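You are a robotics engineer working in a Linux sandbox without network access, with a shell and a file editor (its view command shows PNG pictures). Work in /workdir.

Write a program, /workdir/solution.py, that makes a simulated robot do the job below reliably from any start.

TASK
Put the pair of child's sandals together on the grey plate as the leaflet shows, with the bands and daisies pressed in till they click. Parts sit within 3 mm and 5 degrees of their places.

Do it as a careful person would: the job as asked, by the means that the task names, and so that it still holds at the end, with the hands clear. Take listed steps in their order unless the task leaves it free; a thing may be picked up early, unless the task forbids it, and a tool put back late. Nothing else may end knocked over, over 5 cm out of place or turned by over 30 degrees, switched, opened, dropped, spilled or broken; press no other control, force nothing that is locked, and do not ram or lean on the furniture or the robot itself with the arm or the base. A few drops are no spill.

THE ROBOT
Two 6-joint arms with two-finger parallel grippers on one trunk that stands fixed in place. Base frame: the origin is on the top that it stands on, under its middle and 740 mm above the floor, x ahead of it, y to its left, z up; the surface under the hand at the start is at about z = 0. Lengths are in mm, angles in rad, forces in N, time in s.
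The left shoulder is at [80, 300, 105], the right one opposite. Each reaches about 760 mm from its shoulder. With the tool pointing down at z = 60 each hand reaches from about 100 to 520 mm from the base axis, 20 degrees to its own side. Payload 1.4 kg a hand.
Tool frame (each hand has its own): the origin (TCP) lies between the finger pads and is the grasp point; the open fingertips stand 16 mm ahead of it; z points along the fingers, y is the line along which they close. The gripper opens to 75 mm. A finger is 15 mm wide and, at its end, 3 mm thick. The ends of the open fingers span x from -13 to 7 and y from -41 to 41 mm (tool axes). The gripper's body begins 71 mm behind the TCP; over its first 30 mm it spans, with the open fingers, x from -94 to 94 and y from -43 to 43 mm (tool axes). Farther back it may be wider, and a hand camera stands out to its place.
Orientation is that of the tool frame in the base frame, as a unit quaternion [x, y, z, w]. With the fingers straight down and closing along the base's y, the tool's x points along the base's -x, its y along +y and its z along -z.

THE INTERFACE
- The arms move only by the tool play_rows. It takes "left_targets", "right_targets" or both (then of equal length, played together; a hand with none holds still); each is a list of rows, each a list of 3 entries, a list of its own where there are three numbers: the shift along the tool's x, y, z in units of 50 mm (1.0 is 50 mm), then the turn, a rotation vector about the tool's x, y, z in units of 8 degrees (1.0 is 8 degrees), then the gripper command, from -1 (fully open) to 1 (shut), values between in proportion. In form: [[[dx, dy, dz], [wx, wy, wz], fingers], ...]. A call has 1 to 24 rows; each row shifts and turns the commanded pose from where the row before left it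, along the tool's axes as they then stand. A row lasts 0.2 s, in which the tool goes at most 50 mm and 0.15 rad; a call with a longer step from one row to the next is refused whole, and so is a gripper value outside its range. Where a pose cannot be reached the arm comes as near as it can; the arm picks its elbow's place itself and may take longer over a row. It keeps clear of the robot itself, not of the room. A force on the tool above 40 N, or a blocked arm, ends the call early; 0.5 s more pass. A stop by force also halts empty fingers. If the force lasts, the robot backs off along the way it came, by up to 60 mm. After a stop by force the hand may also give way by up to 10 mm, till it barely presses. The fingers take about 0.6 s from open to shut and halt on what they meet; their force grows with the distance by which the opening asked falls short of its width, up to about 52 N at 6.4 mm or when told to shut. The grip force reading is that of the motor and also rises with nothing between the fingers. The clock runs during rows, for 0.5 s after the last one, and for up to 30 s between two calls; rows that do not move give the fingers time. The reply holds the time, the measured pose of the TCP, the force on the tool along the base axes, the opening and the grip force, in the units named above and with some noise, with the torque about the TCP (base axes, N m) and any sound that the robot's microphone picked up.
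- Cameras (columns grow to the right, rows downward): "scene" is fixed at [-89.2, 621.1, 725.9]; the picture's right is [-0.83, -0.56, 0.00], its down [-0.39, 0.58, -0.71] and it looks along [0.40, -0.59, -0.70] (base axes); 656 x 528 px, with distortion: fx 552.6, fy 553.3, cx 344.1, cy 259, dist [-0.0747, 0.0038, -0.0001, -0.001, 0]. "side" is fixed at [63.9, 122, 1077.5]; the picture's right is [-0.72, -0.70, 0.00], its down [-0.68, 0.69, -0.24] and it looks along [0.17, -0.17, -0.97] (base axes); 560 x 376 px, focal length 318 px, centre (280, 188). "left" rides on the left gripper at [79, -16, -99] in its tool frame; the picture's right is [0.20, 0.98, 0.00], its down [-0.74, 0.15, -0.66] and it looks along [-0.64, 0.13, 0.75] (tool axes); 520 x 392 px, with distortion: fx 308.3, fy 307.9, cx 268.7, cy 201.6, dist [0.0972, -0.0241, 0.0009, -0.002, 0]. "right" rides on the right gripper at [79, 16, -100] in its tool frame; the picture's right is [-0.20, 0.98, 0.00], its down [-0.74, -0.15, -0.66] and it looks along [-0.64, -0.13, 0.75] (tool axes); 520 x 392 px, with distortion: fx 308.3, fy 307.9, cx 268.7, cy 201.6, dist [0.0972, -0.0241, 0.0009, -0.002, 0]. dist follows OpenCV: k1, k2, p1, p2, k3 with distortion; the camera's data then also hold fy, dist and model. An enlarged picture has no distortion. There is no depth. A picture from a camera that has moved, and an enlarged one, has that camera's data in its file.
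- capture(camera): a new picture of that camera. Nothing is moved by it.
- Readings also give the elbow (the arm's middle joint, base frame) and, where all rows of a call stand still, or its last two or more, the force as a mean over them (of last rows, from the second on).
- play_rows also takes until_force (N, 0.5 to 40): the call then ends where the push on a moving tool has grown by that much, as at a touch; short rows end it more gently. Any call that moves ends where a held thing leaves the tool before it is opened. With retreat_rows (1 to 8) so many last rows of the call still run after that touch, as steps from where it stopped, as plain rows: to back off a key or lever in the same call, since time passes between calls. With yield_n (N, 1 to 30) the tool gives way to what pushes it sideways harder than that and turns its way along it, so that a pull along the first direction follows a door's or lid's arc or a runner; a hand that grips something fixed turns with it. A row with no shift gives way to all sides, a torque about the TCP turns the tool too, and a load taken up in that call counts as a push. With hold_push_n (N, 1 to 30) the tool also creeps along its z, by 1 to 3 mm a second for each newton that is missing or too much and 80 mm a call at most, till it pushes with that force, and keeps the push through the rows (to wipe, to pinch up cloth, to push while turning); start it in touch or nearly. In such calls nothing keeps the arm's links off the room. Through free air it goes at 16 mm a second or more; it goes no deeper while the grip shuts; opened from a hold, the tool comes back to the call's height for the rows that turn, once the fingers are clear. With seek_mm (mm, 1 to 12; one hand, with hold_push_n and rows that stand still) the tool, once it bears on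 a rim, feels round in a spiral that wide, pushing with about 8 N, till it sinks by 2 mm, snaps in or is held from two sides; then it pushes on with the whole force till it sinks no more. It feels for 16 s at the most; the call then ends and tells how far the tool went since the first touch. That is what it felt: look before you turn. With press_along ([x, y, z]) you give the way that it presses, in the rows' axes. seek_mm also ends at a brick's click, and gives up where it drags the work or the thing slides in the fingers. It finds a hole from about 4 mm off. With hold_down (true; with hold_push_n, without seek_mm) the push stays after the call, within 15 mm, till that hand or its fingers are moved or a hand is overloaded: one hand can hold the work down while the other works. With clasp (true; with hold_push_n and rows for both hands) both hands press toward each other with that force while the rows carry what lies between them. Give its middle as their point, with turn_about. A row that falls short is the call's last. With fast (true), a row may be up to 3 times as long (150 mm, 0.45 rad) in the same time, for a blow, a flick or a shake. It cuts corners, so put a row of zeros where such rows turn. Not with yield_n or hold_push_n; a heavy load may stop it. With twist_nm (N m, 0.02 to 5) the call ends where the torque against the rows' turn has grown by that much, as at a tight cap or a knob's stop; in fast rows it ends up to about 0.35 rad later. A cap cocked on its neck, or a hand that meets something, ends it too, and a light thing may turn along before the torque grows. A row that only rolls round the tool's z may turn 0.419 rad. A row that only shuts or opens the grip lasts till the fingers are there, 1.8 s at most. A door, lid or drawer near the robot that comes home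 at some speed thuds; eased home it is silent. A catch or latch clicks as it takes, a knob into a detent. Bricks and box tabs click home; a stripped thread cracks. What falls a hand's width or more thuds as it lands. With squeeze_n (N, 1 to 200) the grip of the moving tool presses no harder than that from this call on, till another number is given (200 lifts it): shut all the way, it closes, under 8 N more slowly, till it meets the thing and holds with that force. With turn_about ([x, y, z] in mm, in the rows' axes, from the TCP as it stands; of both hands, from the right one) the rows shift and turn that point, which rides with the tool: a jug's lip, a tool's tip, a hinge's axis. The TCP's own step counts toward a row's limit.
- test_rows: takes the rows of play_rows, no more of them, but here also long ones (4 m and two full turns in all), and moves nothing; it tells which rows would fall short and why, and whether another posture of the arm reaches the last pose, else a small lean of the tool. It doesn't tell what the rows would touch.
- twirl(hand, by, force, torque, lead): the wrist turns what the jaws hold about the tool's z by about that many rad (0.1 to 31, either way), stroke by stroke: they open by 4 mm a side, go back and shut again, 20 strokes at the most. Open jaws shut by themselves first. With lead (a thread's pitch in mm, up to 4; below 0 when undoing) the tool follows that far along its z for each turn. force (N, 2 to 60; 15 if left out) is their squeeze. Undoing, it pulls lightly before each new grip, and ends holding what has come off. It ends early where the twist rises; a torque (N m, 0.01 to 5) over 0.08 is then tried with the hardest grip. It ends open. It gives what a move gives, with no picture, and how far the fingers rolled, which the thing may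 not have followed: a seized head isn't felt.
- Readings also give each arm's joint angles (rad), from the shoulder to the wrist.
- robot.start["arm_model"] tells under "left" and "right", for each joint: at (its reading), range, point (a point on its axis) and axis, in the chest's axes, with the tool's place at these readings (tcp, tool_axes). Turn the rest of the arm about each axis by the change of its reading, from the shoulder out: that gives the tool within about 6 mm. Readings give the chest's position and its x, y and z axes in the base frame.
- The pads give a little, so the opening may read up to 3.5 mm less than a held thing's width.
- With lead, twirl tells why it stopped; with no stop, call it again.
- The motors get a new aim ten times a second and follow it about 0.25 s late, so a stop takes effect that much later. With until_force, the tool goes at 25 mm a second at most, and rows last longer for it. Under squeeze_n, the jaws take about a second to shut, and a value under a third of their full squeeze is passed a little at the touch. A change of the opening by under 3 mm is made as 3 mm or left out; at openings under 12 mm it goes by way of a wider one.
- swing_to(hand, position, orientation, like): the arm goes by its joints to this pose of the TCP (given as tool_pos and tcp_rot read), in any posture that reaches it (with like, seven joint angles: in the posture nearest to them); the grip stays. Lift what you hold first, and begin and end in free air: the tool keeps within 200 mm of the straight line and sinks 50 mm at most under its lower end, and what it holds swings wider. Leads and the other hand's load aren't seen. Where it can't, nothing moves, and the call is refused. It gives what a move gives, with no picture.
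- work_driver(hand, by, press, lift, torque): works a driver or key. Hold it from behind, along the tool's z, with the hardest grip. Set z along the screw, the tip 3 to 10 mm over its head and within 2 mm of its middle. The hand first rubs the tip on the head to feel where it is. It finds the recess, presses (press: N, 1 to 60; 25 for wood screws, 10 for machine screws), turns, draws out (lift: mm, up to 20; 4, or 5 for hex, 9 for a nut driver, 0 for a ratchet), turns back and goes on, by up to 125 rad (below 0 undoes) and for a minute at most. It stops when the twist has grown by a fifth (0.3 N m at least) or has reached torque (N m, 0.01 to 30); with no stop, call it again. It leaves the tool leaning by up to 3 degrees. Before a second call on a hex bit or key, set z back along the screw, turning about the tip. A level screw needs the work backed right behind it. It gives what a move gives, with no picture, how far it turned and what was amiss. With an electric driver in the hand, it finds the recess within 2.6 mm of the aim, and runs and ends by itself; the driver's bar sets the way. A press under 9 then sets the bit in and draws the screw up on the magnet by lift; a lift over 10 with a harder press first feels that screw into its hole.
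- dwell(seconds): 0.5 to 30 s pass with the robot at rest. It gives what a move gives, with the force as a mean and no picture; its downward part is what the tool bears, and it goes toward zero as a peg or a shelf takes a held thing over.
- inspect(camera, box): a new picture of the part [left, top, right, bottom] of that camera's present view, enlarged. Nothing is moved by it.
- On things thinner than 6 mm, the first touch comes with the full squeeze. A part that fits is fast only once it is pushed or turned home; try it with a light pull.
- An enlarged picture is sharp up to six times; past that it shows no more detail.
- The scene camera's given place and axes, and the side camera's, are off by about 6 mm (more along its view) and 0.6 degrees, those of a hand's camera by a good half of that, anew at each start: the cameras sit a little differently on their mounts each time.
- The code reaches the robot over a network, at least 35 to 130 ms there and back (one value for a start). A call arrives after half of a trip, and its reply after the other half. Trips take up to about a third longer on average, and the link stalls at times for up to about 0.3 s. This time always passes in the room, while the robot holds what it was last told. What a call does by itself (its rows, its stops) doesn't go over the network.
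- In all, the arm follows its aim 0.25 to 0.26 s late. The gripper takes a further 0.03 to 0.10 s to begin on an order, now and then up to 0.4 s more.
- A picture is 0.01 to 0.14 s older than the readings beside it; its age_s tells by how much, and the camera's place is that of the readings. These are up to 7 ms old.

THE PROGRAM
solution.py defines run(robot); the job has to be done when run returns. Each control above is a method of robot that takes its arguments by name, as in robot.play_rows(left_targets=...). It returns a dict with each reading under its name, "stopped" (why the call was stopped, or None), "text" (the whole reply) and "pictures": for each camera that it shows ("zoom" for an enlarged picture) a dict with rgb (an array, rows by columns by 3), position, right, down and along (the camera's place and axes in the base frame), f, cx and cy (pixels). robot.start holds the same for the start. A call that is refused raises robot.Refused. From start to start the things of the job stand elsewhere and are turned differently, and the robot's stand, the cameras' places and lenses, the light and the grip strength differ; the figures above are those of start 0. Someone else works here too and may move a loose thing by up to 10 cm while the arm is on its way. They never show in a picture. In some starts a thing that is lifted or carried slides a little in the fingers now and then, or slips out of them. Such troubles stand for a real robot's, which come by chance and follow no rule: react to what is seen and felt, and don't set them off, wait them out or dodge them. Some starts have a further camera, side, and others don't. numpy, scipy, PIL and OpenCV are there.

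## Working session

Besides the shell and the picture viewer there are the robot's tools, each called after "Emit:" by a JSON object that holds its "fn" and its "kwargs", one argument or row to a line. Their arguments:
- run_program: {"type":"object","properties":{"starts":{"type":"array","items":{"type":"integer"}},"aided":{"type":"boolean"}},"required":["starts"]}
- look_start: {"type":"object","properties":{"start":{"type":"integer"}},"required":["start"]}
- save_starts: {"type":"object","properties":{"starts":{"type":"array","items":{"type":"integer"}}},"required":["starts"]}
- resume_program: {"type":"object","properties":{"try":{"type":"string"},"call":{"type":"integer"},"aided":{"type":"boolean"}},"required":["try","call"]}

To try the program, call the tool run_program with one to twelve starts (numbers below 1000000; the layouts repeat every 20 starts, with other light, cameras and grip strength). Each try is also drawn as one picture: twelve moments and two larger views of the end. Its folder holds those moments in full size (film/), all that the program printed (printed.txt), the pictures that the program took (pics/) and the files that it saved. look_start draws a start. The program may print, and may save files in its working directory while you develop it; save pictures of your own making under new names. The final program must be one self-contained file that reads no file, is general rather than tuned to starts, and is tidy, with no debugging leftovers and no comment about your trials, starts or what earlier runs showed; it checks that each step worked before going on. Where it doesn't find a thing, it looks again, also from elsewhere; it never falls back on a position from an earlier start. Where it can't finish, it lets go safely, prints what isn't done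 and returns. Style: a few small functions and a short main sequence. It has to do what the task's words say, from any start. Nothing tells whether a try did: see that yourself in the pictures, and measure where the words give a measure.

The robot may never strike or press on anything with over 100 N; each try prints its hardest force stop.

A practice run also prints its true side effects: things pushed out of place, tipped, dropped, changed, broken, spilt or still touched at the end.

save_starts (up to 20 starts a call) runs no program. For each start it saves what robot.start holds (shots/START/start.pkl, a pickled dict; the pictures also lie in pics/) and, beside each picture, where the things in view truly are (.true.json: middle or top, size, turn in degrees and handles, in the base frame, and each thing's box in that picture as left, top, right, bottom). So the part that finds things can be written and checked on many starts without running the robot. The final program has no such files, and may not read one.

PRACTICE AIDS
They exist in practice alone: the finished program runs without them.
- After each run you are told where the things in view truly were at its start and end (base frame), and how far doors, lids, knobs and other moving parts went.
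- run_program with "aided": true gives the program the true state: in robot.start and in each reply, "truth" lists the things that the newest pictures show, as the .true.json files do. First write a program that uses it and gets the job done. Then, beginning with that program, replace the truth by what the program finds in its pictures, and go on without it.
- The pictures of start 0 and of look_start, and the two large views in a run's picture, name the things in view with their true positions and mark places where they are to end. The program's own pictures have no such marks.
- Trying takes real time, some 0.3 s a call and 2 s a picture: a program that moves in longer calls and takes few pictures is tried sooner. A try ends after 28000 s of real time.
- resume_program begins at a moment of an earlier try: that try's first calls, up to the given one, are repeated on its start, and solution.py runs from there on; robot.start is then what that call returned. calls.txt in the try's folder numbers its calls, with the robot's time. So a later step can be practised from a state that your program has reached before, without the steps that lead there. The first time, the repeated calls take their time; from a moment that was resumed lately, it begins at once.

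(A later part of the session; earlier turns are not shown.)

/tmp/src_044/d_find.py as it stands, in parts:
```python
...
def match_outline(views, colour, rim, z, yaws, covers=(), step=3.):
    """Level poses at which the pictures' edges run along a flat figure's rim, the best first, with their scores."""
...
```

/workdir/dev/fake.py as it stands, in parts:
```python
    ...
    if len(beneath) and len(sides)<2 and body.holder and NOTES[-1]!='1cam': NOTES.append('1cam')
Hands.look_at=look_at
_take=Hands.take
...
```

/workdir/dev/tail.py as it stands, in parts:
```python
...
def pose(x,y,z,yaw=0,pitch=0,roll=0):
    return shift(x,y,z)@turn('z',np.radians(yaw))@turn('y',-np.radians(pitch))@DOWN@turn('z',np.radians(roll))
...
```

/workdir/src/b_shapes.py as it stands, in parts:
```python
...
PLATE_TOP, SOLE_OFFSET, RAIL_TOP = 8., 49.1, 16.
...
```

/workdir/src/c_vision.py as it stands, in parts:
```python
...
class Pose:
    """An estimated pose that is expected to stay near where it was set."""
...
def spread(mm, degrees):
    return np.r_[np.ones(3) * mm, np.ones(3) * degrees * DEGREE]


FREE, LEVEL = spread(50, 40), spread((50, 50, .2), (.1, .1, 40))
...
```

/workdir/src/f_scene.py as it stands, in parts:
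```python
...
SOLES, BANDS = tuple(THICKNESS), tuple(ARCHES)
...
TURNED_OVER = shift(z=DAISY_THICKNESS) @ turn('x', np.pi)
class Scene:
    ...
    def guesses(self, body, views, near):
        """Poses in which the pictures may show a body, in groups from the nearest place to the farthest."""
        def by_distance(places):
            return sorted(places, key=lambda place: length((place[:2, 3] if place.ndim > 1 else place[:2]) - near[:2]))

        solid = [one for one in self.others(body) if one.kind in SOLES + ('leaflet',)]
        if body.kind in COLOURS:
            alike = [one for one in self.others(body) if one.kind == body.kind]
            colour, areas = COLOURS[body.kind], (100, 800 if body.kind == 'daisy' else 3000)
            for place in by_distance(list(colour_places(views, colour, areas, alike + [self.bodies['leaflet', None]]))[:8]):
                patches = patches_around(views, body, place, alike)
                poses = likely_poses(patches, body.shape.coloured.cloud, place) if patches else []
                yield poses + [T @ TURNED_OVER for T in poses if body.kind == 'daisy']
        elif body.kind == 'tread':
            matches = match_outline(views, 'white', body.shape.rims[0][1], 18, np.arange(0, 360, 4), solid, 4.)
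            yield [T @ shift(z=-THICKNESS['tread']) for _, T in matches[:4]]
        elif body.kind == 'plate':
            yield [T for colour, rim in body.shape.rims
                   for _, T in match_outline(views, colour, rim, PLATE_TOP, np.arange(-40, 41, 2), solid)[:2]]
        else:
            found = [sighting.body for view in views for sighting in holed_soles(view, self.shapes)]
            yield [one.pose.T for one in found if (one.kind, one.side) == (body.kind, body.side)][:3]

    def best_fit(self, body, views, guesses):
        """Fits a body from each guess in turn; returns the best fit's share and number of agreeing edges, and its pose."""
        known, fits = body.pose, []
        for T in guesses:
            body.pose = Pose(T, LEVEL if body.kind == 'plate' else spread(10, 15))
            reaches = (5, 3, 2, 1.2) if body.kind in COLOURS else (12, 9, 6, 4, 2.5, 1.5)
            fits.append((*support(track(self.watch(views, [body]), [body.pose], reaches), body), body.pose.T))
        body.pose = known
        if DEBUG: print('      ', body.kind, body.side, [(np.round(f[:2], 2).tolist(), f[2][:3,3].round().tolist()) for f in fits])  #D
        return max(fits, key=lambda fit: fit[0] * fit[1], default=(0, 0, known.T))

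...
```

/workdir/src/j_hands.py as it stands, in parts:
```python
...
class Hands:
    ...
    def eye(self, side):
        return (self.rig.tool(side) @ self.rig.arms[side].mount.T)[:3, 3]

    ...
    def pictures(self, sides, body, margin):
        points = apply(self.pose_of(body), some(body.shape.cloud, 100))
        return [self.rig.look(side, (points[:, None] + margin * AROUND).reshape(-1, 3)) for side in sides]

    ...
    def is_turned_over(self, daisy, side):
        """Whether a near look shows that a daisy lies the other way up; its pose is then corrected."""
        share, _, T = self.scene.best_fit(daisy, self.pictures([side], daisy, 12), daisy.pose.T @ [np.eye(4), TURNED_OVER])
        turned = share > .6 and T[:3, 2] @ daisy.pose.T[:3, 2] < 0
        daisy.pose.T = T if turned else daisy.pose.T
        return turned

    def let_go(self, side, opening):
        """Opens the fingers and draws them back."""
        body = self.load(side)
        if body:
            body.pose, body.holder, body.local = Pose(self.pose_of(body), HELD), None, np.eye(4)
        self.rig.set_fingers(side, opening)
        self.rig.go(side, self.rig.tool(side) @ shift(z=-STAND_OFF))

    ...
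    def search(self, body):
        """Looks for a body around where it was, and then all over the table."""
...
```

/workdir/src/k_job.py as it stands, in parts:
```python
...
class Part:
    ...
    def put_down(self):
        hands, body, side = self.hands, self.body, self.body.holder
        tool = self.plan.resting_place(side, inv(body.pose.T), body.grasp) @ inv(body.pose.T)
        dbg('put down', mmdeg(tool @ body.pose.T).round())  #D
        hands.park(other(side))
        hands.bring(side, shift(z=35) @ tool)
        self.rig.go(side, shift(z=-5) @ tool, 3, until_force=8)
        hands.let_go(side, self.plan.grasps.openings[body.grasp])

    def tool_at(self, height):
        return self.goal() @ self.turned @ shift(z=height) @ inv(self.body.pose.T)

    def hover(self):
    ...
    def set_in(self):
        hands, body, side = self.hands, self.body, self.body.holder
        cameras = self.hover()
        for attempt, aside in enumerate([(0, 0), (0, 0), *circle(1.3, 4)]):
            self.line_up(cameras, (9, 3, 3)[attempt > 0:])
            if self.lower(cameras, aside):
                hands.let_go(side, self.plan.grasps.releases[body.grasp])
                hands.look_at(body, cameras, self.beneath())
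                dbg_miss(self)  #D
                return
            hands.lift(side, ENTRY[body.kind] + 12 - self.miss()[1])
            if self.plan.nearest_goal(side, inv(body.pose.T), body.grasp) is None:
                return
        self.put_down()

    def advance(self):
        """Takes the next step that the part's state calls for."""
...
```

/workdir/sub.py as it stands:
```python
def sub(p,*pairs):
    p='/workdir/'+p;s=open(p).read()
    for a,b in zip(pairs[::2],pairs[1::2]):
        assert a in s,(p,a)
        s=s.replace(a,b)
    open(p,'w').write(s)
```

Emit:
{"fn": "resume_program", "kwargs": {
  "try": "044_start49",
  "call": 875
}}

```text
start 49: the program ran to its end; ended at 1412 s after 157 calls; force stops 0; side effects: none; picture: runs/045_start49/film.png
truly, at the start (base frame, mm): sandal assembly plate middle [264.0, 24.0, 8.0], turned -96.0 degrees; left sandal tread middle [273.0, 207.0, 29.0], turned 0.0 degrees; left cork platform middle [273.0, 307.0, 23.0], turned 0.0 degrees; left footbed middle [273.0, 407.0, 19.0], turned 0.0 degrees; right sandal tread middle [179.0, -113.0, 21.0], turned -155.0 degrees; right cork platform middle [260.0, -272.0, 23.0], turned 3.0 degrees; right footbed middle [264.0, -372.0, 19.0], turned 3.0 degrees; instep band middle [513.0, 432.0, 8.0], turned -23.0 degrees; middle band middle [443.0, 257.0, 30.0], turned -95.0 degrees; left toe band middle [495.0, 335.0, 8.0], turned 78.0 degrees; daisy stud middle [429.0, 138.0, 12.0], turned 177.0 degrees; instep band middle [442.0, -375.0, 40.0], turned 3.0 degrees; middle band middle [433.0, -160.0, 32.0], turned 3.0 degrees; right toe band middle [438.0, -270.0, 31.0], turned 3.0 degrees; daisy stud middle [386.0, -180.0, 15.0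], turned -80.0 degrees; left sandal parts board middle [315.0, 308.0, 11.0], turned -90.0 degrees
truly, at the end (base frame, mm): sandal assembly plate middle [264.0, 24.0, 8.0], turned -96.0 degrees; left sandal tread middle [268.0, 74.0, 21.0], turned -6.0 degrees; left cork platform middle [268.0, 75.0, 21.0], turned -6.0 degrees; left footbed middle [268.0, 74.0, 31.0], turned -6.0 degrees; right sandal tread middle [258.0, -24.0, 21.0], turned -5.0 degrees; right cork platform middle [258.0, -24.0, 21.0], turned -5.0 degrees; right footbed middle [258.0, -24.0, 31.0], turned -5.0 degrees; instep band middle [262.0, 79.0, 51.0], turned -6.0 degrees; middle band middle [301.0, 72.0, 43.0], turned -5.0 degrees; left toe band middle [340.0, 66.0, 42.0], turned -5.0 degrees; daisy stud middle [340.0, 66.0, 64.0], turned 23.0 degrees; instep band middle [251.0, -27.0, 51.0], turned -5.0 degrees; middle band middle [291.0, -27.0, 43.0], turned 175.0 degrees; right toe band middle [330.0, -28.0, 42.0], turned -5.0 degrees; daisy stud middle [330.0, -28.0, 64.0], turned 145.0 degrees; left sandal parts board middle [316.0, 305.0, 11.0], turned -90.0 degrees
5  1.1 -0.3  1.2  0.6] 0.8
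[1014]  refine 15 daisy 0.93/240 [0.7, 0.6, 0.9, 1.4, -0.4, -2.3] | footbed 0.69/15 [0.6, 0.4, 0.9, -0.1, -0.1, -0.1] | instep 0.82/11  | middle 0.96/130  | toe 0.96/189 
[1014]    miss [-0.3 -0.4  1.   0.4 -0.2 -1.7] 0.5
[1021]  refine 16 daisy 0.95/118 [0.2, 0.4, 0.1, -0.3, 0.0, -0.1] | footbed 0.93/38 [0.1, 0.2, -0.3, 0.1, 0.1, -0.0] | instep 0.50/0  | middle 0.91/79  | toe 0.93/34 
[1024]  refine 17 daisy 0.92/112 [0.2, -0.4, 0.7, 0.0, -0.1, -0.2] | footbed 0.93/37 [0.2, -0.2, 0.8, 0.1, 0.0, -0.0] | instep 0.50/0  | middle 0.93/82  | toe 0.93/34 
[1026] over [ 0.66  0.93 -0.89  0.03 -0.15  0.19] [-1.8, 1.4, 0.3]
[1027] HEARD snap
[1027] press left [ 0.3  -0.26  1.  ] 0.0 20 stopped in row 13 snap [ 0.1   1.8  -2.63 -0.52 -0.88  0.19] [-4.9, 3.4, 3.6]
[1030]  refine 18 daisy 0.96/119 [0.5, 1.1, -1.1, -0.2, 0.1, 0.2] | footbed 0.89/39 [0.8, 0.2, -0.2, -0.1, 0.0, 0.3] | instep 0.50/0  | middle 0.93/81  | toe 0.93/39 
[1030]    miss [ 0.3  0.1  0.4  0.   0.1 -1.9] 0.3
.                                                                                                                                                                                                                                                                                                                                                                                                                                                                                                                                                                                                                                                                                                                                                                                                                                                                                                                                                                                                                                                                                                                                                                                                                                                                                                                                                                                                                                                                        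                                  
clicks 8 troubles 1 errors 0 heard []
```

```bash
cd /workdir; cut -c1-170 runs/045_start49/printed.txt | head -36; echo '{"cp":["044_start45",904]}' > dev/cfg.json
```

```text
== checkpoint 875 (13, 'daisy', 'left') t=1052
[875] pick daisy left left [0. 0. 3.] 23.0 tilt 21.0 at [ 425.  143.   12.   13. -118.  118.] skew [0. 0. 0.] cost 0.5
[881] pick daisy left left [0. 0. 3.] 23.0 tilt 33.0 at [ 425.  138.   11.  -19. -120. -121.] skew [ -0.     0.   -12.61] cost 2.2
[885] pick daisy left left [0. 0. 3.] 23.0 tilt 22.0 at [ 425.  143.   10.   14. -120.  117.] skew [-12.61   0.     0.  ] cost 0.3
[889] pick daisy left left [0. 0. 3.] 23.0 tilt 33.0 at [ 424.  139.   11.  -18. -120. -121.] skew [ -0.     0.   -12.61] cost 2.2
[893] pick daisy left left [0. 0. 3.] 23.0 tilt 22.0 at [ 425.  144.   11.   14. -120.  117.] skew [ -0.     0.   -12.61] cost 0.5
[897] pick daisy left left [0. 0. 3.] 23.0 tilt 52.0 at [ 425.  137.   11.  -19. -120. -121.] skew [25.78  0.    0.  ] cost 2.0
[901] pick daisy left left [0. 0. 3.] 23.0 tilt 20.0 at [ 424.  144.   11.   14. -117.  117.] skew [0. 0. 0.] cost 0.5
[905] pick daisy left left [0. 0. 3.] 23.0 tilt 33.0 at [ 425.  138.   12.  -19. -120. -120.] skew [ -0.     0.   -12.61] cost 2.2
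[909] pick daisy left left [0. 0. 3.] 23.0 tilt 22.0 at [ 424.  144.   11.   14. -120.  116.] skew [-12.61   0.     0.  ] cost 0.3
[913] pick daisy left left [0. 0. 3.] 23.0 tilt 52.0 at [ 424.  138.   12.  -19. -120. -121.] skew [ 22.33   0.   -12.89] cost 2.0
[918]  refine 1 daisy 0.96/61 [-0.7, -1.5, 0.1, -0.2, 0.2, -0.2]
[921]  refine 2 daisy 0.94/63 [0.3, 2.3, 0.2, -0.0, 1.2, 0.3]
[923] closed in [ 0.52  0.02  0.23  0.28 -0.47  0.02] None
[925] grip left width 23.2 for 23.0 force 27.6
[928]  refine 3 daisy 0.70/53 [-0.6, -0.5, 0.3, 13.9, -7.3, -17.1]
[928] put down [188. 201.  27. 125. 119.  41.]
[930] way left 2
[934] pick daisy left left [0. 0. 3.] 23.0 tilt 9.0 at [186. 200.  28. 126. 121.  40.] skew [0. 0. 0.] cost 0.0
[939]  refine 4 daisy 0.10/8 [2.2, -1.4, -0.7, -0.6, -3.3, 0.1]
[939]  refine 5 daisy 0.66/69 [-0.3, 0.5, 0.2, -5.2, -4.6, 2.2]
[942]  refine 6 daisy 0.68/68 [-1.1, 1.6, -1.1, -5.0, -1.9, 0.9]
[943] closed in [ 1.91  5.36  8.43  2.9   0.72 -0.38] stopped in row 2 (left hand): the force on the tool changed by as much as was asked; the commanded pose now lies on 
[945] grip left width 1.1 for 23.0 force 0.1
[948] TROUBLE the fingers missed it None
[970] pick daisy left left [0. 0. 3.] 23.0 tilt 22.0 at [179. 191.  11.  30.   7.  62.] skew [ 22.33   0.   -12.89] cost 0.2
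[977]  refine 7 daisy 0.92/116 [-0.8, -1.1, 2.4, -2.6, -1.1, 1.8]
[980]  refine 8 daisy 0.86/114 [0.2, 0.1, 0.5, -0.1, -0.1, 0.2]
[982]   closing [-1.37  1.23 -1.37  0.08  0.06  0.  ]
[984] closed in [-0.72 -0.19 -0.49  0.07  0.04  0.06] None
[986] grip left width 23.5 for 23.0 force 27.7
[989]  refine 9 daisy 0.55/52 [0.2, 1.1, -0.6, 18.6, 0.7, -8.9]
[989]  refine 10 daisy 0.73/72 [-0.2, -0.1, 0.4, 0.4, 0.0, 0.2]
[991] way left 2
[995]  refine 11 daisy 0.86/128 [-0.4, -0.6, 0.1, 0.3, -0.4, -0.0] | footbed 0.65/8 [-0.5, 0.5, -0.7, -0.3, -0.2, 0.7] | instep 0.62/2  | middle 0.96/73  | toe 0.96/242 
[995]    miss [-2.6  2.3 30.5  0.6 -0.1 -1.3] 3.5
```

Emit:
{"fn": "resume_program", "kwargs": {
  "try": "044_start45",
  "call": 904
}}

```text
start 45: the program ran to its end; ended at 1172 s after 60 calls; force stops 0; side effects: none; picture: runs/046_start45/film.png
truly, at the start (base frame, mm): sandal assembly plate middle [267.0, -71.0, 8.0], turned -89.0 degrees; left sandal tread middle [188.0, 54.0, 25.0], turned 35.0 degrees; left cork platform middle [257.0, 211.0, 23.0], turned 1.0 degrees; left footbed middle [256.0, 311.0, 19.0], turned 1.0 degrees; right sandal tread middle [296.0, -215.0, 25.0], turned 7.0 degrees; right cork platform middle [274.0, -365.0, 23.0], turned 1.0 degrees; right footbed middle [275.0, -465.0, 19.0], turned 1.0 degrees; instep band middle [407.0, 365.0, 13.0], turned -132.0 degrees; middle band middle [436.0, 109.0, 32.0], turned 1.0 degrees; left toe band middle [545.0, 198.0, 8.0], turned 82.0 degrees; daisy stud middle [348.0, 69.0, 15.0], turned -19.0 degrees; instep band middle [463.0, -466.0, 20.0], turned -19.0 degrees; middle band middle [450.0, -258.0, 32.0], turned 1.0 degrees; right toe band middle [453.0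, -415.0, 15.0], turned -40.0 degrees; daisy stud middle [394.0, -294.0, 15.0], turned 7.0 degrees; right sandal parts board middle [316.0, -365.0, 11.0], turned -89.0 degrees
truly, at the end (base frame, mm): sandal assembly plate middle [267.0, -71.0, 8.0], turned -89.0 degrees; left sandal tread middle [266.0, -21.0, 21.0], turned 1.0 degrees; left cork platform middle [265.0, -21.0, 21.0], turned 1.0 degrees; left footbed middle [266.0, -21.0, 31.0], turned 1.0 degrees; right sandal tread middle [267.0, -121.0, 21.0], turned 0.0 degrees; right cork platform middle [267.0, -121.0, 21.0], turned 1.0 degrees; right footbed middle [267.0, -121.0, 31.0], turned 1.0 degrees; instep band middle [259.0, -17.0, 51.0], turned 1.0 degrees; middle band middle [299.0, -20.0, 43.0], turned 1.0 degrees; left toe band middle [338.0, -22.0, 42.0], turned 1.0 degrees; daisy stud middle [338.0, -22.0, 64.0], turned -27.0 degrees; instep band middle [261.0, -125.0, 51.0], turned 1.0 degrees; middle band middle [301.0, -122.0, 43.0], turned -179.0 degrees; right toe band middle [339.0, -119.0, 42.0], turned -180.0 degrees; daisy stud middle [339.0, -119.0, 64.0], turned 151.0 degrees; duster middle [214.0, 455.0, 19.0], its own corners [[283.0, 500.0, 1.0], [262.0, 426.0, 18.0], [124.0, 404.0, 1.0], [127.0, 486.0, 11.0]], 24% lying open
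-0.1  1.   0.3 -0.9  0.5] 0.1
[946]  refine 8 daisy 0.94/244 [-0.1, 0.2, 0.8, 0.5, 0.4, -0.1] | footbed 0.69/53 [-0.1, 0.2, 0.7, -0.1, -0.0, 0.0] | instep 0.50/0  | middle 0.97/170  | toe 0.85/101 
[946]    miss [-0.  -0.1  1.   0.2 -0.2  0.3] 0.1
[953]  refine 9 daisy 0.96/123 [0.6, -1.2, -0.3, 0.7, 0.2, -0.0] | footbed 0.93/39 [0.3, -1.6, -0.1, 0.0, 0.0, 0.2] | instep 0.50/0  | middle 0.93/78  | toe 0.93/36 
[956]  refine 10 daisy 0.97/122 [-0.1, -0.4, -0.1, 0.1, 0.0, 0.0] | footbed 0.93/37 [-0.0, -0.0, -0.4, 0.0, 0.1, -0.1] | instep 0.50/0  | middle 0.94/80  | toe 0.93/35 
[958] over [-0.77 -0.32  0.62 -0.02  0.08  0.03] [-0.3, -0.1, 1.5]
[959] HEARD snap
[959] press right [0.38 0.33 1.  ] 0.0 20 stopped in row 14 snap [-0.05 -1.36 -2.36  0.91 -0.73 -0.04] [-3.1, -1.0, 3.4]
[962]  refine 11 daisy 0.95/124 [0.6, -1.1, -1.0, -0.1, -0.1, -0.1] | footbed 0.93/39 [0.6, -0.8, -0.0, -0.0, -0.0, -0.1] | instep 0.50/0  | middle 0.93/80  | toe 0.93/35 
[962]    miss [ 0.4 -0.1  0.2  0.6  0.4  0.1] 0.3
.                                                                                                                                                                                                                                                                                                                                                                                                                                                                                                                                                                                                                                                                                                                                                                                                                                                                                                                                                                                                                                                                                                                                                                                                                                                                                                                                                                                                                                             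                                                             
clicks 8 troubles 0 errors 0 heard []
```

```bash
cd /workdir; cat > /tmp/e.py <<'E'
import sys; sys.path.insert(0,'/workdir')
from sub import sub
sub('src/j_hands.py','''        share, _, T = self.scene.best_fit(daisy, self.pictures([side], daisy, 12), daisy.pose.T @ [np.eye(4), TURNED_OVER])
        turned = share > .6 and T[:3, 2] @ daisy.pose.T[:3, 2] < 0
        daisy.pose.T = T if turned else daisy.pose.T
        return turned
''','''        views = self.pictures([side], daisy, 12)
        (share, _, _), (other_share, _, T) = [self.scene.best_fit(daisy, views, [daisy.pose.T @ way]) for way in (np.eye(4), TURNED_OVER)]
        if other_share < max(share + .13, .7):
            return False
        daisy.pose.T = T
        return True
''')
sub('src/k_job.py','''        hands.let_go(side, self.plan.grasps.openings[body.grasp])

''','''        hands.let_go(side, self.plan.grasps.openings[body.grasp])
        if body.kind not in SOLES:
            hands.search(body)

''','''            self.put_down()
            hands.search(body)
''','''            self.put_down()
''')
sub('src/f_scene.py','''        elif body.kind == 'plate':
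            yield [T for colour, rim in body.shape.rims
                   for _, T in match_outline(views, colour, rim, PLATE_TOP, np.arange(-40, 41, 2), solid)[:2]]
''','',"Pose(T, LEVEL if body.kind == 'plate' else spread(10, 15))","Pose(T, spread(10, 15))")
E
python /tmp/e.py; ./build.sh dev/tail.py dev/devrun.py; echo '{}' > dev/cfg.json; cd dev;  (timeout 560 python fake.py 0 1 2 4 5 7 9  > /tmp/f1.txt 2>&1 &  timeout 560 python fake.py 16 17 3 15 18 19 10 > /tmp/f2.txt 2>&1; wait); cat /tmp/f1.txt /tmp/f2.txt | sed 's/| tr.*| in\([lr]\)\(.*| in\)/.. in\1\2/' | cut -c1-330
```

```text
Traceback (most recent call last):
  File "/workdir/dev/fake.py", line 58, in <module>
    p.advance()
    ~~~~~~~~~^^
  File "/workdir/src/k_job.py", line 176, in advance
    return self.press() if ready else self.pick()
                                      ~~~~~~~~~^^
  File "/workdir/src/k_job.py", line 59, in pick
    if body.kind == 'daisy' and hands.is_turned_over(body, side):
                                ~~~~~~~~~~~~~~~~~~~~^^^^^^^^^^^^
  File "/workdir/src/j_hands.py", line 110, in is_turned_over
    views = self.pictures([side], daisy, 12)
  File "/workdir/src/j_hands.py", line 81, in pictures
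    return [self.rig.look(side, (points[:, None] + margin * AROUND).reshape(-1, 3)) for side in sides]
            ~~~~~~~~~~~~~^^^^^^^^^^^^^^^^^^^^^^^^^^^^^^^^^^^^^^^^^^^^^^^^^^^^^^^^^^
  File "/workdir/src/e_robot.py", line 127, in look
    reply = self.robot.inspect(camera=side, box=[int(round(v)) for v in (*(middle - half), *(middle + half))])
            ^^^^^^^^^^^^^^^^^^
AttributeError: 'Fake' object has no attribute 'inspect'
Traceback (most recent call last):
  File "/workdir/dev/fake.py", line 58, in <module>
    p.advance()
    ~~~~~~~~~^^
  File "/workdir/src/k_job.py", line 176, in advance
    return self.press() if ready else self.pick()
                                      ~~~~~~~~~^^
  File "/workdir/src/k_job.py", line 59, in pick
    if body.kind == 'daisy' and hands.is_turned_over(body, side):
                                ~~~~~~~~~~~~~~~~~~~~^^^^^^^^^^^^
  File "/workdir/src/j_hands.py", line 110, in is_turned_over
    views = self.pictures([side], daisy, 12)
  File "/workdir/src/j_hands.py", line 81, in pictures
    return [self.rig.look(side, (points[:, None] + margin * AROUND).reshape(-1, 3)) for side in sides]
            ~~~~~~~~~~~~~^^^^^^^^^^^^^^^^^^^^^^^^^^^^^^^^^^^^^^^^^^^^^^^^^^^^^^^^^^
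  File "/workdir/src/e_robot.py", line 127, in look
    reply = self.robot.inspect(camera=side, box=[int(round(v)) for v in (*(middle - half), *(middle + half))])
            ^^^^^^^^^^^^^^^^^^
AttributeError: 'Fake' object has no attribute 'inspect'
```

```bash
cd /workdir/dev; sed -i 's/^Hands.look_at=look_at$/Hands.look_at=look_at;Hands.is_turned_over=Hands.search=nop/' fake.py;  (timeout 560 python fake.py 0 1 2 4 5 7 9  > /tmp/f1.txt 2>&1 &  timeout 560 python fake.py 16 17 3 15 18 19 10 > /tmp/f2.txt 2>&1; wait); cat /tmp/f1.txt /tmp/f2.txt | sed 's/| tr.*| in\([lr]\)\(.*| in\)/.. in\1\2/' | cut -c1-330
```

```text
0 51 686 .. inl Lp14e0.95 R40 >17 Pl11 | inr Rp3 L67 >42 Pr12 | mil L15e0.88 >15 Pl11 | mir R0 >4 Pr12 | tol Lp29 R69 >14 Pr12 | tor Rp21e0.66 L37! >39 Pr12 | dal L16 >16 Pr12 | dar R2 >2 Pr12
1 48 665 .. inl Lp13 R56 >35 Pl11 | inr Rp0 L101 >15 Pr12 | mil L0 >1 Pl11 | mir R13 >11 Pr12 | tol Lp7 R44! >35 Pl11 | tor R15 >12 Pr12 | dal L17 >11 Pl11 | dar R16 >14 Pr12
2 51 702 .. inl Lp2 R66 >13 Pl11 | inr Rp13 L62 >12 Pr12 | mil Lp0 R48 >16 Pl11 | mir Rp14 L39 >28 Pr12 | tol L0 >2 Pl11 | tor R0 >7 Pr12 | dal L2 >0 Pl11 | dar R1 >1 Pr12
4 44 659 .. inl Lp14 R45 >8 Pl11 | inr R0 >1 Pr12 | mil L14 >16 Pl11 | mir R0 >3 Pr12 | tol L15 >13 Pl11 | tor Rp7 L52 >19 Pr12 | dal L2 >2 Pl11 | dar R1 >2 Pr12
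5 46 686 .. inl Lp9 R56 >32 Pr11 | inr Rp16SKEW L67 >44 Pr11 | mil L14 >7 Pr11 | mir R0 >1 Pr11 | tol Lp30 R58 >3 Pr11 | tor Rp40 L52 >31 Pr11 | dal R2 >2 Pr11 | dar R1 >0 Pr11
7 36 684 .. inl Lp29 R58 >32 Pl11 | inr R19SKEW >13 Pl11 | mil Lp5 R64 >25 Pl11 | mir R29 >30 Pl11 | tol Lp22 R64! >40 Pl11 | tor R14 >15 Pl11 | dal L1 >5 Pl11 | dar R16 >16 Pl11
9 75 718 .. inr R15 >13 Pr12 | inl Lp15 R31 >25 Pl11 | mil Lp2 R94 >15 Pl11 | mir R1 >4 Pr12 | tol Lp22 R61! >24 Pl11 | tor R15 >17 Pr12 | dar R1 >1 Pr12 | dal R28SKEW L89 R88 >12 Pl11
16 47 728 .. inr Rp12 L94! >12 Pl11 | inl Lp14 R67! >33 Pl11 | mil Lp0 R59 >30 Pl11 | mir R15 >14 Pl11 | tor R55SKEW L57 >40 Pl11 | tol Lp20 R44! >40 Pl13 | dal L3 >2 Pl13 | dar R16 >14 Pl11
17 54 708 .. inl Lp19 R49 >36 Pl11 | inr Rp14 L70 >7 Pl11 | mil L0 >4 Pl11 | mir R14e0.80 >14 Pl11 | tor Rp7 L50 >4 Pl11 | tol Lp20e0.94 R72! >38 Pl11 | dal L1 >1 Pl11 | dar R41 >16 Pl11
3 46 660 .. inl Lp20 R70 >21 Pl11 | inr Rp15 L40 R61 >12 Pl11 | mil L0 >3 Pl11 | mir R29e0.91 >27 Pl11 | tol L15e0.91SKEW >12 Pl11 | tor R15 >14 Pl11 | dal L1 >1 Pl11 | dar R15 >12 Pl11
15 43 681 .. inr Rp15e0.84 L51 R65 >16 Pl12 | inl Lp21e0.95 R91 >33 Pl14 | mil L3 >2 Pl14 | mir R30 >29 Pl12 | tol L1 >2 Pl14 | tor Rp22 L46 >7 Pl14 | dal L5 >49 Pl14 | dar R31 >33 Pl14
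18 42 667 .. inl L15 >14 Pr12 | inr Rp20 L40 >18 Pr12 | mir R0 >1 Pr12 | mil Lp5 R75 >11 Pr12 | tor R0 >1 Pr12 | tol Rp21 L41! >25 Pr12 | dal L13 >18 Pr12 | dar R3 >1 Pr12
19 33 633 .. inr Rp12 L53 >22 Pl11 | inl L60SKEW >13 Pl13 | mil L0 >1 Pl13 | mir R29 >27 Pl11 | tor R30 >30 Pl11 | tol Lp8 R44 >34 Pl13 | dal L3 >1 Pl13 | dar L15e0.94 >14 Pl11
10 35 671 .. inl Lp6 R39! >37 Pr11 | inr Rp29 L74 >32 Pr11 | mil L15e0.73 >17 Pr11 | mir R17 >17 Pr13 | tol L22 >32 Pr13 | tor R15 >16 Pr13 | dal L16 >17 Pr13 | dar R7 >44 Pr13
```

Emit:
{"fn": "run_program", "kwargs": {
  "starts": [52,53,54,55,56,57,58,59,69,65,66,70],
  "aided": false
}}

```text
start 52: the program ran to its end; ended at 1049 s after 921 calls; force stops 0; side effects: none; picture: runs/047_start52/film.png
truly, at the start (base frame, mm): sandal assembly plate middle [329.0, -65.0, 8.0], turned -93.0 degrees; left sandal tread middle [322.0, 49.0, 25.0], turned 159.0 degrees; left cork platform middle [323.0, 207.0, 23.0], turned 0.0 degrees; left footbed middle [323.0, 307.0, 19.0], turned 0.0 degrees; right sandal tread middle [323.0, -261.0, 29.0], turned -2.0 degrees; right cork platform middle [320.0, -361.0, 23.0], turned -2.0 degrees; right footbed middle [317.0, -461.0, 19.0], turned -2.0 degrees; instep band middle [500.0, 353.0, 13.0], turned -154.0 degrees; middle band middle [501.0, 103.0, 32.0], turned 0.0 degrees; left toe band middle [501.0, 213.0, 31.0], turned 0.0 degrees; daisy stud middle [450.0, 158.0, 21.0], turned -90.0 degrees; instep band middle [535.0, -446.0, 13.0], turned -12.0 degrees; middle band middle [501.0, -262.0, 32.0], turned -2.0 degrees; right toe band middle [498.0, -372.0, 31.0], turned -2.0 degrees; daisy stud middle [464.0, -238.0, 15.0], turned 91.0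 degrees; right sandal parts board middle [362.0, -363.0, 11.0], turned -92.0 degrees
truly, at the end (base frame, mm): sandal assembly plate middle [329.0, -65.0, 8.0], turned -93.0 degrees; left sandal tread middle [331.0, -16.0, 21.0], turned -3.0 degrees; left cork platform middle [331.0, -16.0, 21.0], turned -3.0 degrees; left footbed middle [331.0, -16.0, 31.0], turned -3.0 degrees; right sandal tread middle [325.0, -116.0, 21.0], turned -4.0 degrees; right cork platform middle [325.0, -116.0, 21.0], turned -4.0 degrees; right footbed middle [325.0, -116.0, 31.0], turned -4.0 degrees; instep band middle [325.0, -12.0, 51.0], turned -3.0 degrees; middle band middle [364.0, -18.0, 43.0], turned -3.0 degrees; left toe band middle [403.0, -22.0, 42.0], turned -3.0 degrees; daisy stud middle [403.0, -22.0, 64.0], turned -93.0 degrees; instep band middle [318.0, -119.0, 51.0], turned -4.0 degrees; middle band middle [358.0, -119.0, 43.0], turned 176.0 degrees; right toe band middle [397.0, -119.0, 42.0], turned 176.0 degrees; daisy stud middle [397.0, -119.0, 64.0], turned 85.0 degrees; duster middle [264.0, 455.0, 19.0], its own corners [[333.0, 500.0, 1.0], [312.0, 426.0, 18.0], [174.0, 404.0, 1.0], [177.0, 486.0, 11.0]], 24% lying open
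03]  refine 153 daisy 0.96/244 [-0.1, -0.2, 1.2, 0.4, 0.6, -0.2] | footbed 0.94/42 [-0.4, -0.1, 0.8, -0.0, -0.0, -0.0] | instep 0.86/15  | middle 0.91/172  | toe 0.93/137 
[903]    miss [ 0.   0.3  0.9  0.4 -0.3 -0.3] 0.3
[910]  refine 154 daisy 0.96/119 [0.6, -0.3, 0.1, 0.8, 0.1, -0.0] | footbed 0.93/40 [0.5, -0.5, -0.0, 0.0, 0.1, 0.1] | instep 0.50/0  | middle 0.92/81  | toe 0.93/37 
[913]  refine 155 daisy 0.96/117 [-0.0, -0.9, -0.3, 0.1, 0.1, 0.0] | footbed 0.93/38 [0.1, -0.8, 0.1, 0.0, 0.1, -0.3] | instep 0.50/0  | middle 0.92/78  | toe 0.93/35 
[915] over [ 1.13  0.    2.25  0.29 -0.51  0.35] [3.1, 1.0, 0.8]
[916] HEARD snap
[916] press right [0.31 0.15 1.  ] 0.0 20 stopped in row 16 snap [-0.79 -0.57 -2.56  0.7  -1.64  0.49] [-5.0, -2.0, 2.8]
[919]  refine 156 daisy 0.97/120 [0.4, -1.4, -1.2, -0.1, 0.3, 0.0] | footbed 0.93/38 [0.7, -1.3, -0.3, 0.0, 0.0, -0.1] | instep 0.50/0  | middle 0.90/77  | toe 0.93/35 
[919]    miss [-0.1 -0.1 -0.1 -0.3  0.  -0.1] 0.2
Both sandals are put together.
.                                                                                                                                                                                                                                                                                                                                                                                                                                                                                                                                                                                                                                                                                                                                                                                                                                                                                                                                                                                                                                                                                                                                                                                                                                                                                                                                                                                                                                             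                                                             
clicks 8 troubles 0 errors 0 heard []

start 53: the program ran to its end; ended at 1057 s after 939 calls; force stops 0; side effects: none; picture: runs/047_start53/film.png
truly, at the start (base frame, mm): sandal assembly plate middle [269.0, 27.0, 8.0], turned -95.0 degrees; left sandal tread middle [264.0, 206.0, 29.0], turned 0.0 degrees; left cork platform middle [265.0, 306.0, 23.0], turned 0.0 degrees; left footbed middle [265.0, 406.0, 19.0], turned 0.0 degrees; right sandal tread middle [260.0, -164.0, 29.0], turned 0.0 degrees; right cork platform middle [260.0, -264.0, 23.0], turned 0.0 degrees; right footbed middle [259.0, -364.0, 19.0], turned 0.0 degrees; instep band middle [443.0, 415.0, 40.0], turned 0.0 degrees; middle band middle [442.0, 200.0, 32.0], turned 0.0 degrees; left toe band middle [465.0, 310.0, 19.0], turned -9.0 degrees; daisy stud middle [398.0, 300.0, 15.0], turned -11.0 degrees; instep band middle [497.0, -394.0, 8.0], turned -28.0 degrees; middle band middle [438.0, -161.0, 32.0], turned 0.0 degrees; right toe band middle [502.0, -189.0, 8.0], turned 163.0 degrees; daisy stud middle [387.0, -215.0, 21.0], turned -90.0 degrees; left sandal parts board middle [307.0, 306.0, 11.0], turned -90.0 degrees
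truly, at the end (base frame, mm): sandal assembly plate middle [269.0, 27.0, 8.0], turned -95.0 degrees; left sandal tread middle [272.0, 77.0, 21.0], turned -5.0 degrees; left cork platform middle [272.0, 78.0, 21.0], turned -5.0 degrees; left footbed middle [272.0, 78.0, 31.0], turned -5.0 degrees; right sandal tread middle [264.0, -24.0, 21.0], turned -5.0 degrees; right cork platform middle [264.0, -24.0, 21.0], turned -5.0 degrees; right footbed middle [264.0, -23.0, 31.0], turned -5.0 degrees; instep band middle [266.0, 82.0, 51.0], turned -5.0 degrees; middle band middle [306.0, 75.0, 43.0], turned 175.0 degrees; left toe band middle [344.0, 69.0, 42.0], turned 175.0 degrees; daisy stud middle [344.0, 69.0, 64.0], turned 85.0 degrees; instep band middle [257.0, -27.0, 51.0], turned -6.0 degrees; middle band middle [297.0, -28.0, 43.0], turned -6.0 degrees; right toe band middle [336.0, -29.0, 42.0], turned 174.0 degrees; daisy stud middle [336.0, -29.0, 64.0], turned -36.0 degrees; left sandal parts board middle [307.0, 306.0, 11.0], turned -90.0 degrees
  refine 156 daisy 0.97/246 [0.6, 0.4, 1.0, -0.3, 0.3, -0.1] | footbed 0.24/3 [0.1, 0.3, 0.8, 0.1, -0.0, 0.1] | instep 0.86/16  | middle 0.94/160  | toe 0.96/147 
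[921]    miss [ 0.3  0.1  0.9 -0.4  0.1 -0.3] 0.3
[928]  refine 157 daisy 0.97/120 [0.7, -1.1, -0.4, 0.5, 0.2, -0.1] | footbed 0.93/38 [0.6, -0.9, -0.0, 0.1, 0.1, -0.0] | instep 0.50/0  | middle 0.92/81  | toe 0.93/36 
[931]  refine 158 daisy 0.92/112 [-0.0, -0.3, 0.1, 0.0, -0.1, 0.0] | footbed 0.93/39 [-0.0, -0.5, 0.4, -0.0, -0.0, -0.0] | instep 0.50/0  | middle 0.91/80  | toe 0.93/34 
[933] over [-0.23 -0.41 -0.17  0.05  0.1  -0.25] [-0.2, 0.2, 1.3]
[934] HEARD snap
[934] press right [0.31 0.31 1.  ] 0.0 20 stopped in row 16 snap [-1.25 -0.45 -2.17  1.3  -1.18 -0.2 ] [-3.9, -4.4, 3.4]
[937]  refine 159 daisy 0.95/121 [-0.5, -0.4, -1.2, -0.2, -0.1, 0.2] | footbed 0.93/38 [-0.4, -0.2, -0.4, 0.0, -0.0, 0.2] | instep 0.50/0  | middle 0.90/79  | toe 0.93/36 
[937]    miss [ 0.  -0.2 -0.2 -0.1  0.  -0.3] 0.2
Both sandals are put together.
.                                                                                                                                                                                                                                                                                                                                                                                                                                                                                                                                                                                                                                                                                                                                                                                                                                                                                                                                                                                                                                                                                                                                                                                                                                                                                                                                                                                                                                                                                                          
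clicks 8 troubles 0 errors 0 heard []

start 54: the program ran to its end; ended at 1072 s after 910 calls; force stops 0; side effects: none; picture: runs/047_start54/film.png
truly, at the start (base frame, mm): sandal assembly plate middle [257.0, 34.0, 8.0], turned -94.0 degrees; left sandal tread middle [208.0, 158.0, 25.0], turned -163.0 degrees; left cork platform middle [273.0, 307.0, 23.0], turned 0.0 degrees; left footbed middle [273.0, 407.0, 19.0], turned 0.0 degrees; right sandal tread middle [222.0, -133.0, 25.0], turned -22.0 degrees; right cork platform middle [256.0, -272.0, 23.0], turned -1.0 degrees; right footbed middle [255.0, -372.0, 19.0], turned -1.0 degrees; instep band middle [451.0, 418.0, 40.0], turned 0.0 degrees; middle band middle [435.0, 113.0, 8.0], turned 17.0 degrees; left toe band middle [489.0, 341.0, 21.0], turned 180.0 degrees; daisy stud middle [422.0, 311.0, 15.0], turned -135.0 degrees; instep band middle [455.0, -385.0, 21.0], turned 179.0 degrees; middle band middle [435.0, -170.0, 32.0], turned -1.0 degrees; right toe band middle [434.0, -279.0, 31.0], turned -1.0 degrees; daisy stud middle [383.0, -184.0, 15.0], turned 53.0 degrees; left sandal parts board middle [315.0, 308.0, 11.0], turned -90.0 degrees
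truly, at the end (base frame, mm): sandal assembly plate middle [257.0, 34.0, 8.0], turned -94.0 degrees; left sandal tread middle [260.0, 84.0, 21.0], turned -4.0 degrees; left cork platform middle [260.0, 84.0, 21.0], turned -4.0 degrees; left footbed middle [260.0, 84.0, 31.0], turned -4.0 degrees; right sandal tread middle [254.0, -15.0, 21.0], turned -5.0 degrees; right cork platform middle [253.0, -15.0, 21.0], turned -5.0 degrees; right footbed middle [253.0, -15.0, 31.0], turned -5.0 degrees; instep band middle [254.0, 88.0, 51.0], turned -5.0 degrees; middle band middle [293.0, 82.0, 43.0], turned 176.0 degrees; left toe band middle [332.0, 76.0, 42.0], turned -4.0 degrees; daisy stud middle [332.0, 76.0, 64.0], turned -153.0 degrees; instep band middle [247.0, -18.0, 51.0], turned -5.0 degrees; middle band middle [287.0, -18.0, 43.0], turned -5.0 degrees; right toe band middle [326.0, -19.0, 42.0], turned 175.0 degrees; daisy stud middle [326.0, -19.0, 64.0], turned -95.0 degrees; left sandal parts board middle [315.0, 308.0, 11.0], turned -90.0 degrees
.0
[892]  refine 150 daisy 0.94/231 [0.2, -0.4, -0.1, 0.3, 0.5, -0.1] | footbed 0.84/35 [0.1, -0.3, 0.1, -0.1, 0.0, 0.1] | instep 0.50/0  | middle 0.97/120  | toe 0.97/167 
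[892]    miss [ 0.1 -0.2  0.9  0.4  0.2  0. ] 0.2
[899]  refine 151 daisy 0.94/117 [0.2, -0.0, 0.4, 0.4, 0.0, 0.4] | footbed 0.87/37 [-0.1, -1.0, 1.3, 0.0, 0.1, 0.2] | instep 0.50/0  | middle 0.97/87  | toe 0.93/38 
[902]  refine 152 daisy 0.90/109 [0.3, -0.6, 0.1, 0.0, 0.0, -0.1] | footbed 0.77/30 [0.4, -0.3, 0.2, 0.1, 0.2, -0.2] | instep 0.50/0  | middle 0.97/84  | toe 0.93/35 
[904] over [-0.12 -0.68 -0.74 -0.07  0.02  0.05] [0.7, 1.9, 0.7]
[905] HEARD snap
[905] press right [0.21 0.27 1.  ] 0.0 20 stopped in row 15 snap [-1.25 -0.76 -2.44  1.   -1.06  0.12] [-3.9, -3.5, 2.0]
[908]  refine 153 daisy 0.96/118 [0.9, -0.9, -0.9, 0.1, -0.1, -0.3] | footbed 0.89/38 [1.1, -0.1, -0.1, 0.1, 0.0, -0.1] | instep 0.50/0  | middle 0.96/85  | toe 0.93/39 
[908]    miss [-0.1  0.1 -0.4  0.7 -0.1  0.1] 0.2
Both sandals are put together.
.                                                                                                                                                                                                                                                                                                                                                                                                                                                                                                                                                                                                                                                                                                                                                                                                                                                                                                                                                                                                                                                                                                                                                                                                                                                                                                                                                                                                                                                                                                          
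clicks 8 troubles 0 errors 0 heard []

start 55: the program ran to its end; ended at 1367 s after 1216 calls; force stops 0; side effects: none; picture: runs/047_start55/film.png
truly, at the start (base frame, mm): sandal assembly plate middle [312.0, 128.0, 8.0], turned -95.0 degrees; left sandal tread middle [323.0, 307.0, 29.0], turned 0.0 degrees; left cork platform middle [323.0, 407.0, 23.0], turned 0.0 degrees; left footbed middle [323.0, 507.0, 19.0], turned 0.0 degrees; right sandal tread middle [306.0, -66.0, 29.0], turned 2.0 degrees; right cork platform middle [310.0, -166.0, 23.0], turned 2.0 degrees; right footbed middle [314.0, -266.0, 19.0], turned 2.0 degrees; instep band middle [497.0, 557.0, 20.0], turned 102.0 degrees; middle band middle [501.0, 303.0, 32.0], turned 0.0 degrees; left toe band middle [501.0, 413.0, 31.0], turned 0.0 degrees; daisy stud middle [462.0, 364.0, 17.0], turned -68.0 degrees; instep band middle [539.0, -123.0, 8.0], turned -160.0 degrees; middle band middle [483.0, -54.0, 32.0], turned 2.0 degrees; right toe band middle [465.0, -134.0, 16.0], turned -100.0 degrees; daisy stud middle [461.0, -274.0, 15.0], turned 96.0 degrees; duster middle [264.0, 655.0, 19.0], its own corners [[333.0, 700.0, 1.0], [312.0, 626.0, 18.0], [174.0, 604.0, 1.0], [177.0, 686.0, 11.0]], 24% lying open
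truly, at the end (base frame, mm): sandal assembly plate middle [312.0, 128.0, 8.0], turned -95.0 degrees; left sandal tread middle [316.0, 177.0, 21.0], turned -5.0 degrees; left cork platform middle [316.0, 177.0, 21.0], turned -5.0 degrees; left footbed middle [316.0, 177.0, 31.0], turned -5.0 degrees; right sandal tread middle [308.0, 80.0, 21.0], turned -5.0 degrees; right cork platform middle [308.0, 79.0, 21.0], turned -5.0 degrees; right footbed middle [308.0, 79.0, 31.0], turned -5.0 degrees; instep band middle [310.0, 182.0, 51.0], turned -5.0 degrees; middle band middle [349.0, 175.0, 43.0], turned 175.0 degrees; left toe band middle [388.0, 169.0, 42.0], turned 175.0 degrees; daisy stud middle [388.0, 169.0, 64.0], turned 26.0 degrees; instep band middle [301.0, 76.0, 51.0], turned -6.0 degrees; middle band middle [341.0, 76.0, 43.0], turned -5.0 degrees; right toe band middle [380.0, 75.0, 42.0], turned -5.0 degrees; daisy stud middle [380.0, 75.0, 64.0], turned 144.0 degrees; left sandal parts board middle [365.0, 408.0, 11.0], turned -90.0 degrees
  refine 197 daisy 0.96/257 [-0.5, -0.5, 0.7, -0.6, 0.3, -0.8] | footbed 0.89/28 [-0.1, -0.4, 0.5, -0.1, -0.0, 0.0] | instep 0.50/0  | middle 0.92/119  | toe 0.97/131 
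[1198]    miss [ 0.2 -0.1  0.9 -0.  -0.  -0.4] 0.2
[1205]  refine 198 daisy 0.91/115 [0.9, 0.7, 0.3, -0.3, 0.3, -0.0] | footbed 0.93/35 [0.8, 0.8, 0.6, -0.1, 0.3, 0.1] | instep 0.50/0  | middle 0.95/87  | toe 0.93/37 
[1208]  refine 199 daisy 0.94/118 [0.5, 0.6, 0.1, -0.2, 0.0, -0.1] | footbed 0.93/35 [0.3, 0.3, -0.0, -0.0, 0.1, 0.2] | instep 0.50/0  | middle 0.97/87  | toe 0.93/37 
[1210] over [-0.6   0.48 -0.37 -0.01  0.09  0.17] [-2.1, 0.0, 0.0]
[1211] HEARD snap
[1211] press left [ 0.29 -0.29  1.  ] 0.0 20 stopped in row 14 snap [-0.66  0.72 -2.57 -0.9  -1.22 -0.04] [-5.1, 1.6, 2.2]
[1214]  refine 200 daisy 0.93/121 [0.0, 1.3, -0.9, 0.2, 0.0, 0.2] | footbed 0.93/35 [-0.0, 0.9, 0.1, 0.0, 0.1, 0.2] | instep 0.50/0  | middle 0.96/88  | toe 0.93/38 
[1214]    miss [-0.2  0.3  0.2 -0.3  0.  -0.8] 0.3
Both sandals are put together.
.                                                                                                                                                                                                                                                                                                                                                                                                                                                                                                                                                                                                                                                                                                                                                                                                                                                                                                                                                                                                                                                                                                                                                                                                                                                                                                                                                                                                                                                                                                          
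clicks 8 troubles 3 errors 0 heard []

start 56: the program ran to its end; ended at 1146 s after 999 calls; force stops 0; side effects: none; picture: runs/047_start56/film.png
truly, at the start (base frame, mm): sandal assembly plate middle [280.0, 75.0, 8.0], turned -90.0 degrees; left sandal tread middle [273.0, 257.0, 29.0], turned 0.0 degrees; left cork platform middle [273.0, 357.0, 23.0], turned 0.0 degrees; left footbed middle [273.0, 457.0, 19.0], turned 0.0 degrees; right sandal tread middle [196.0, -82.0, 26.0], turned -172.0 degrees; right cork platform middle [273.0, -207.0, 23.0], turned 0.0 degrees; right footbed middle [273.0, -307.0, 19.0], turned 0.0 degrees; instep band middle [431.0, 548.0, 8.0], turned 102.0 degrees; middle band middle [437.0, 231.0, 16.0], turned 83.0 degrees; left toe band middle [487.0, 351.0, 9.0], turned -104.0 degrees; daisy stud middle [411.0, 362.0, 15.0], turned -34.0 degrees; instep band middle [446.0, -359.0, 20.0], turned 74.0 degrees; middle band middle [451.0, -103.0, 32.0], turned 0.0 degrees; right toe band middle [465.0, -242.0, 22.0], turned -19.0 degrees; daisy stud middle [355.0, -81.0, 15.0], turned -132.0 degrees; left sandal parts board middle [315.0, 358.0, 11.0], turned -90.0 degrees
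truly, at the end (base frame, mm): sandal assembly plate middle [280.0, 75.0, 8.0], turned -90.0 degrees; left sandal tread middle [279.0, 125.0, 21.0], turned 0.0 degrees; left cork platform middle [278.0, 126.0, 21.0], turned 1.0 degrees; left footbed middle [278.0, 125.0, 31.0], turned 1.0 degrees; right sandal tread middle [281.0, 26.0, 21.0], turned 0.0 degrees; right cork platform middle [281.0, 25.0, 21.0], turned 0.0 degrees; right footbed middle [281.0, 26.0, 31.0], turned -1.0 degrees; instep band middle [272.0, 129.0, 51.0], turned -179.0 degrees; middle band middle [312.0, 126.0, 43.0], turned -179.0 degrees; left toe band middle [351.0, 124.0, 42.0], turned 1.0 degrees; daisy stud middle [351.0, 124.0, 64.0], turned 151.0 degrees; instep band middle [275.0, 22.0, 51.0], turned 179.0 degrees; middle band middle [315.0, 25.0, 43.0], turned -1.0 degrees; right toe band middle [354.0, 27.0, 42.0], turned -1.0 degrees; daisy stud middle [354.0, 27.0, 64.0], turned -151.0 degrees; left sandal parts board middle [315.0, 358.0, 11.0], turned -90.0 degrees
1]  refine 167 daisy 0.97/197 [-0.1, 0.6, 1.7, -0.1, 0.2, 0.1] | footbed 0.86/21 [0.3, 0.7, 1.0, 0.0, -0.1, 0.0] | instep 0.82/11  | middle 0.92/105  | toe 0.97/173 
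[981]    miss [-0.1  0.4  0.9 -0.3 -0.2  0.2] 0.4
[988]  refine 168 daisy 0.95/118 [0.1, -0.2, 0.0, -0.1, -0.1, -0.2] | footbed 0.56/20 [0.2, -0.0, 0.3, -0.0, 0.2, -0.2] | instep 0.50/0  | middle 0.97/93  | toe 0.92/56 
[991]  refine 169 daisy 0.95/119 [0.4, 0.1, -0.1, -0.2, 0.1, 0.1] | footbed 0.57/21 [0.1, -0.0, 0.2, 0.1, 0.1, 0.2] | instep 0.50/0  | middle 0.97/92  | toe 0.94/43 
[993] over [-0.91 -0.14 -1.29  0.17  0.2  -0.05] [3.2, -1.8, 1.7]
[994] HEARD snap
[994] press left [ 0.28 -0.2   1.  ] 0.2 20 stopped in row 15 snap [-0.43  0.98 -1.57 -0.96 -1.05 -0.17] [-4.3, 3.5, 1.9]
[997]  refine 170 daisy 0.94/117 [-0.4, -0.3, -0.9, -0.0, 0.0, -0.4] | footbed 0.62/23 [-0.2, -0.0, 0.3, -0.0, 0.1, -0.1] | instep 0.50/0  | middle 0.97/93  | toe 0.91/60 
[997]    miss [-0.2  0.  -0.3 -0.  -0.7 -0.3] 0.1
Both sandals are put together.
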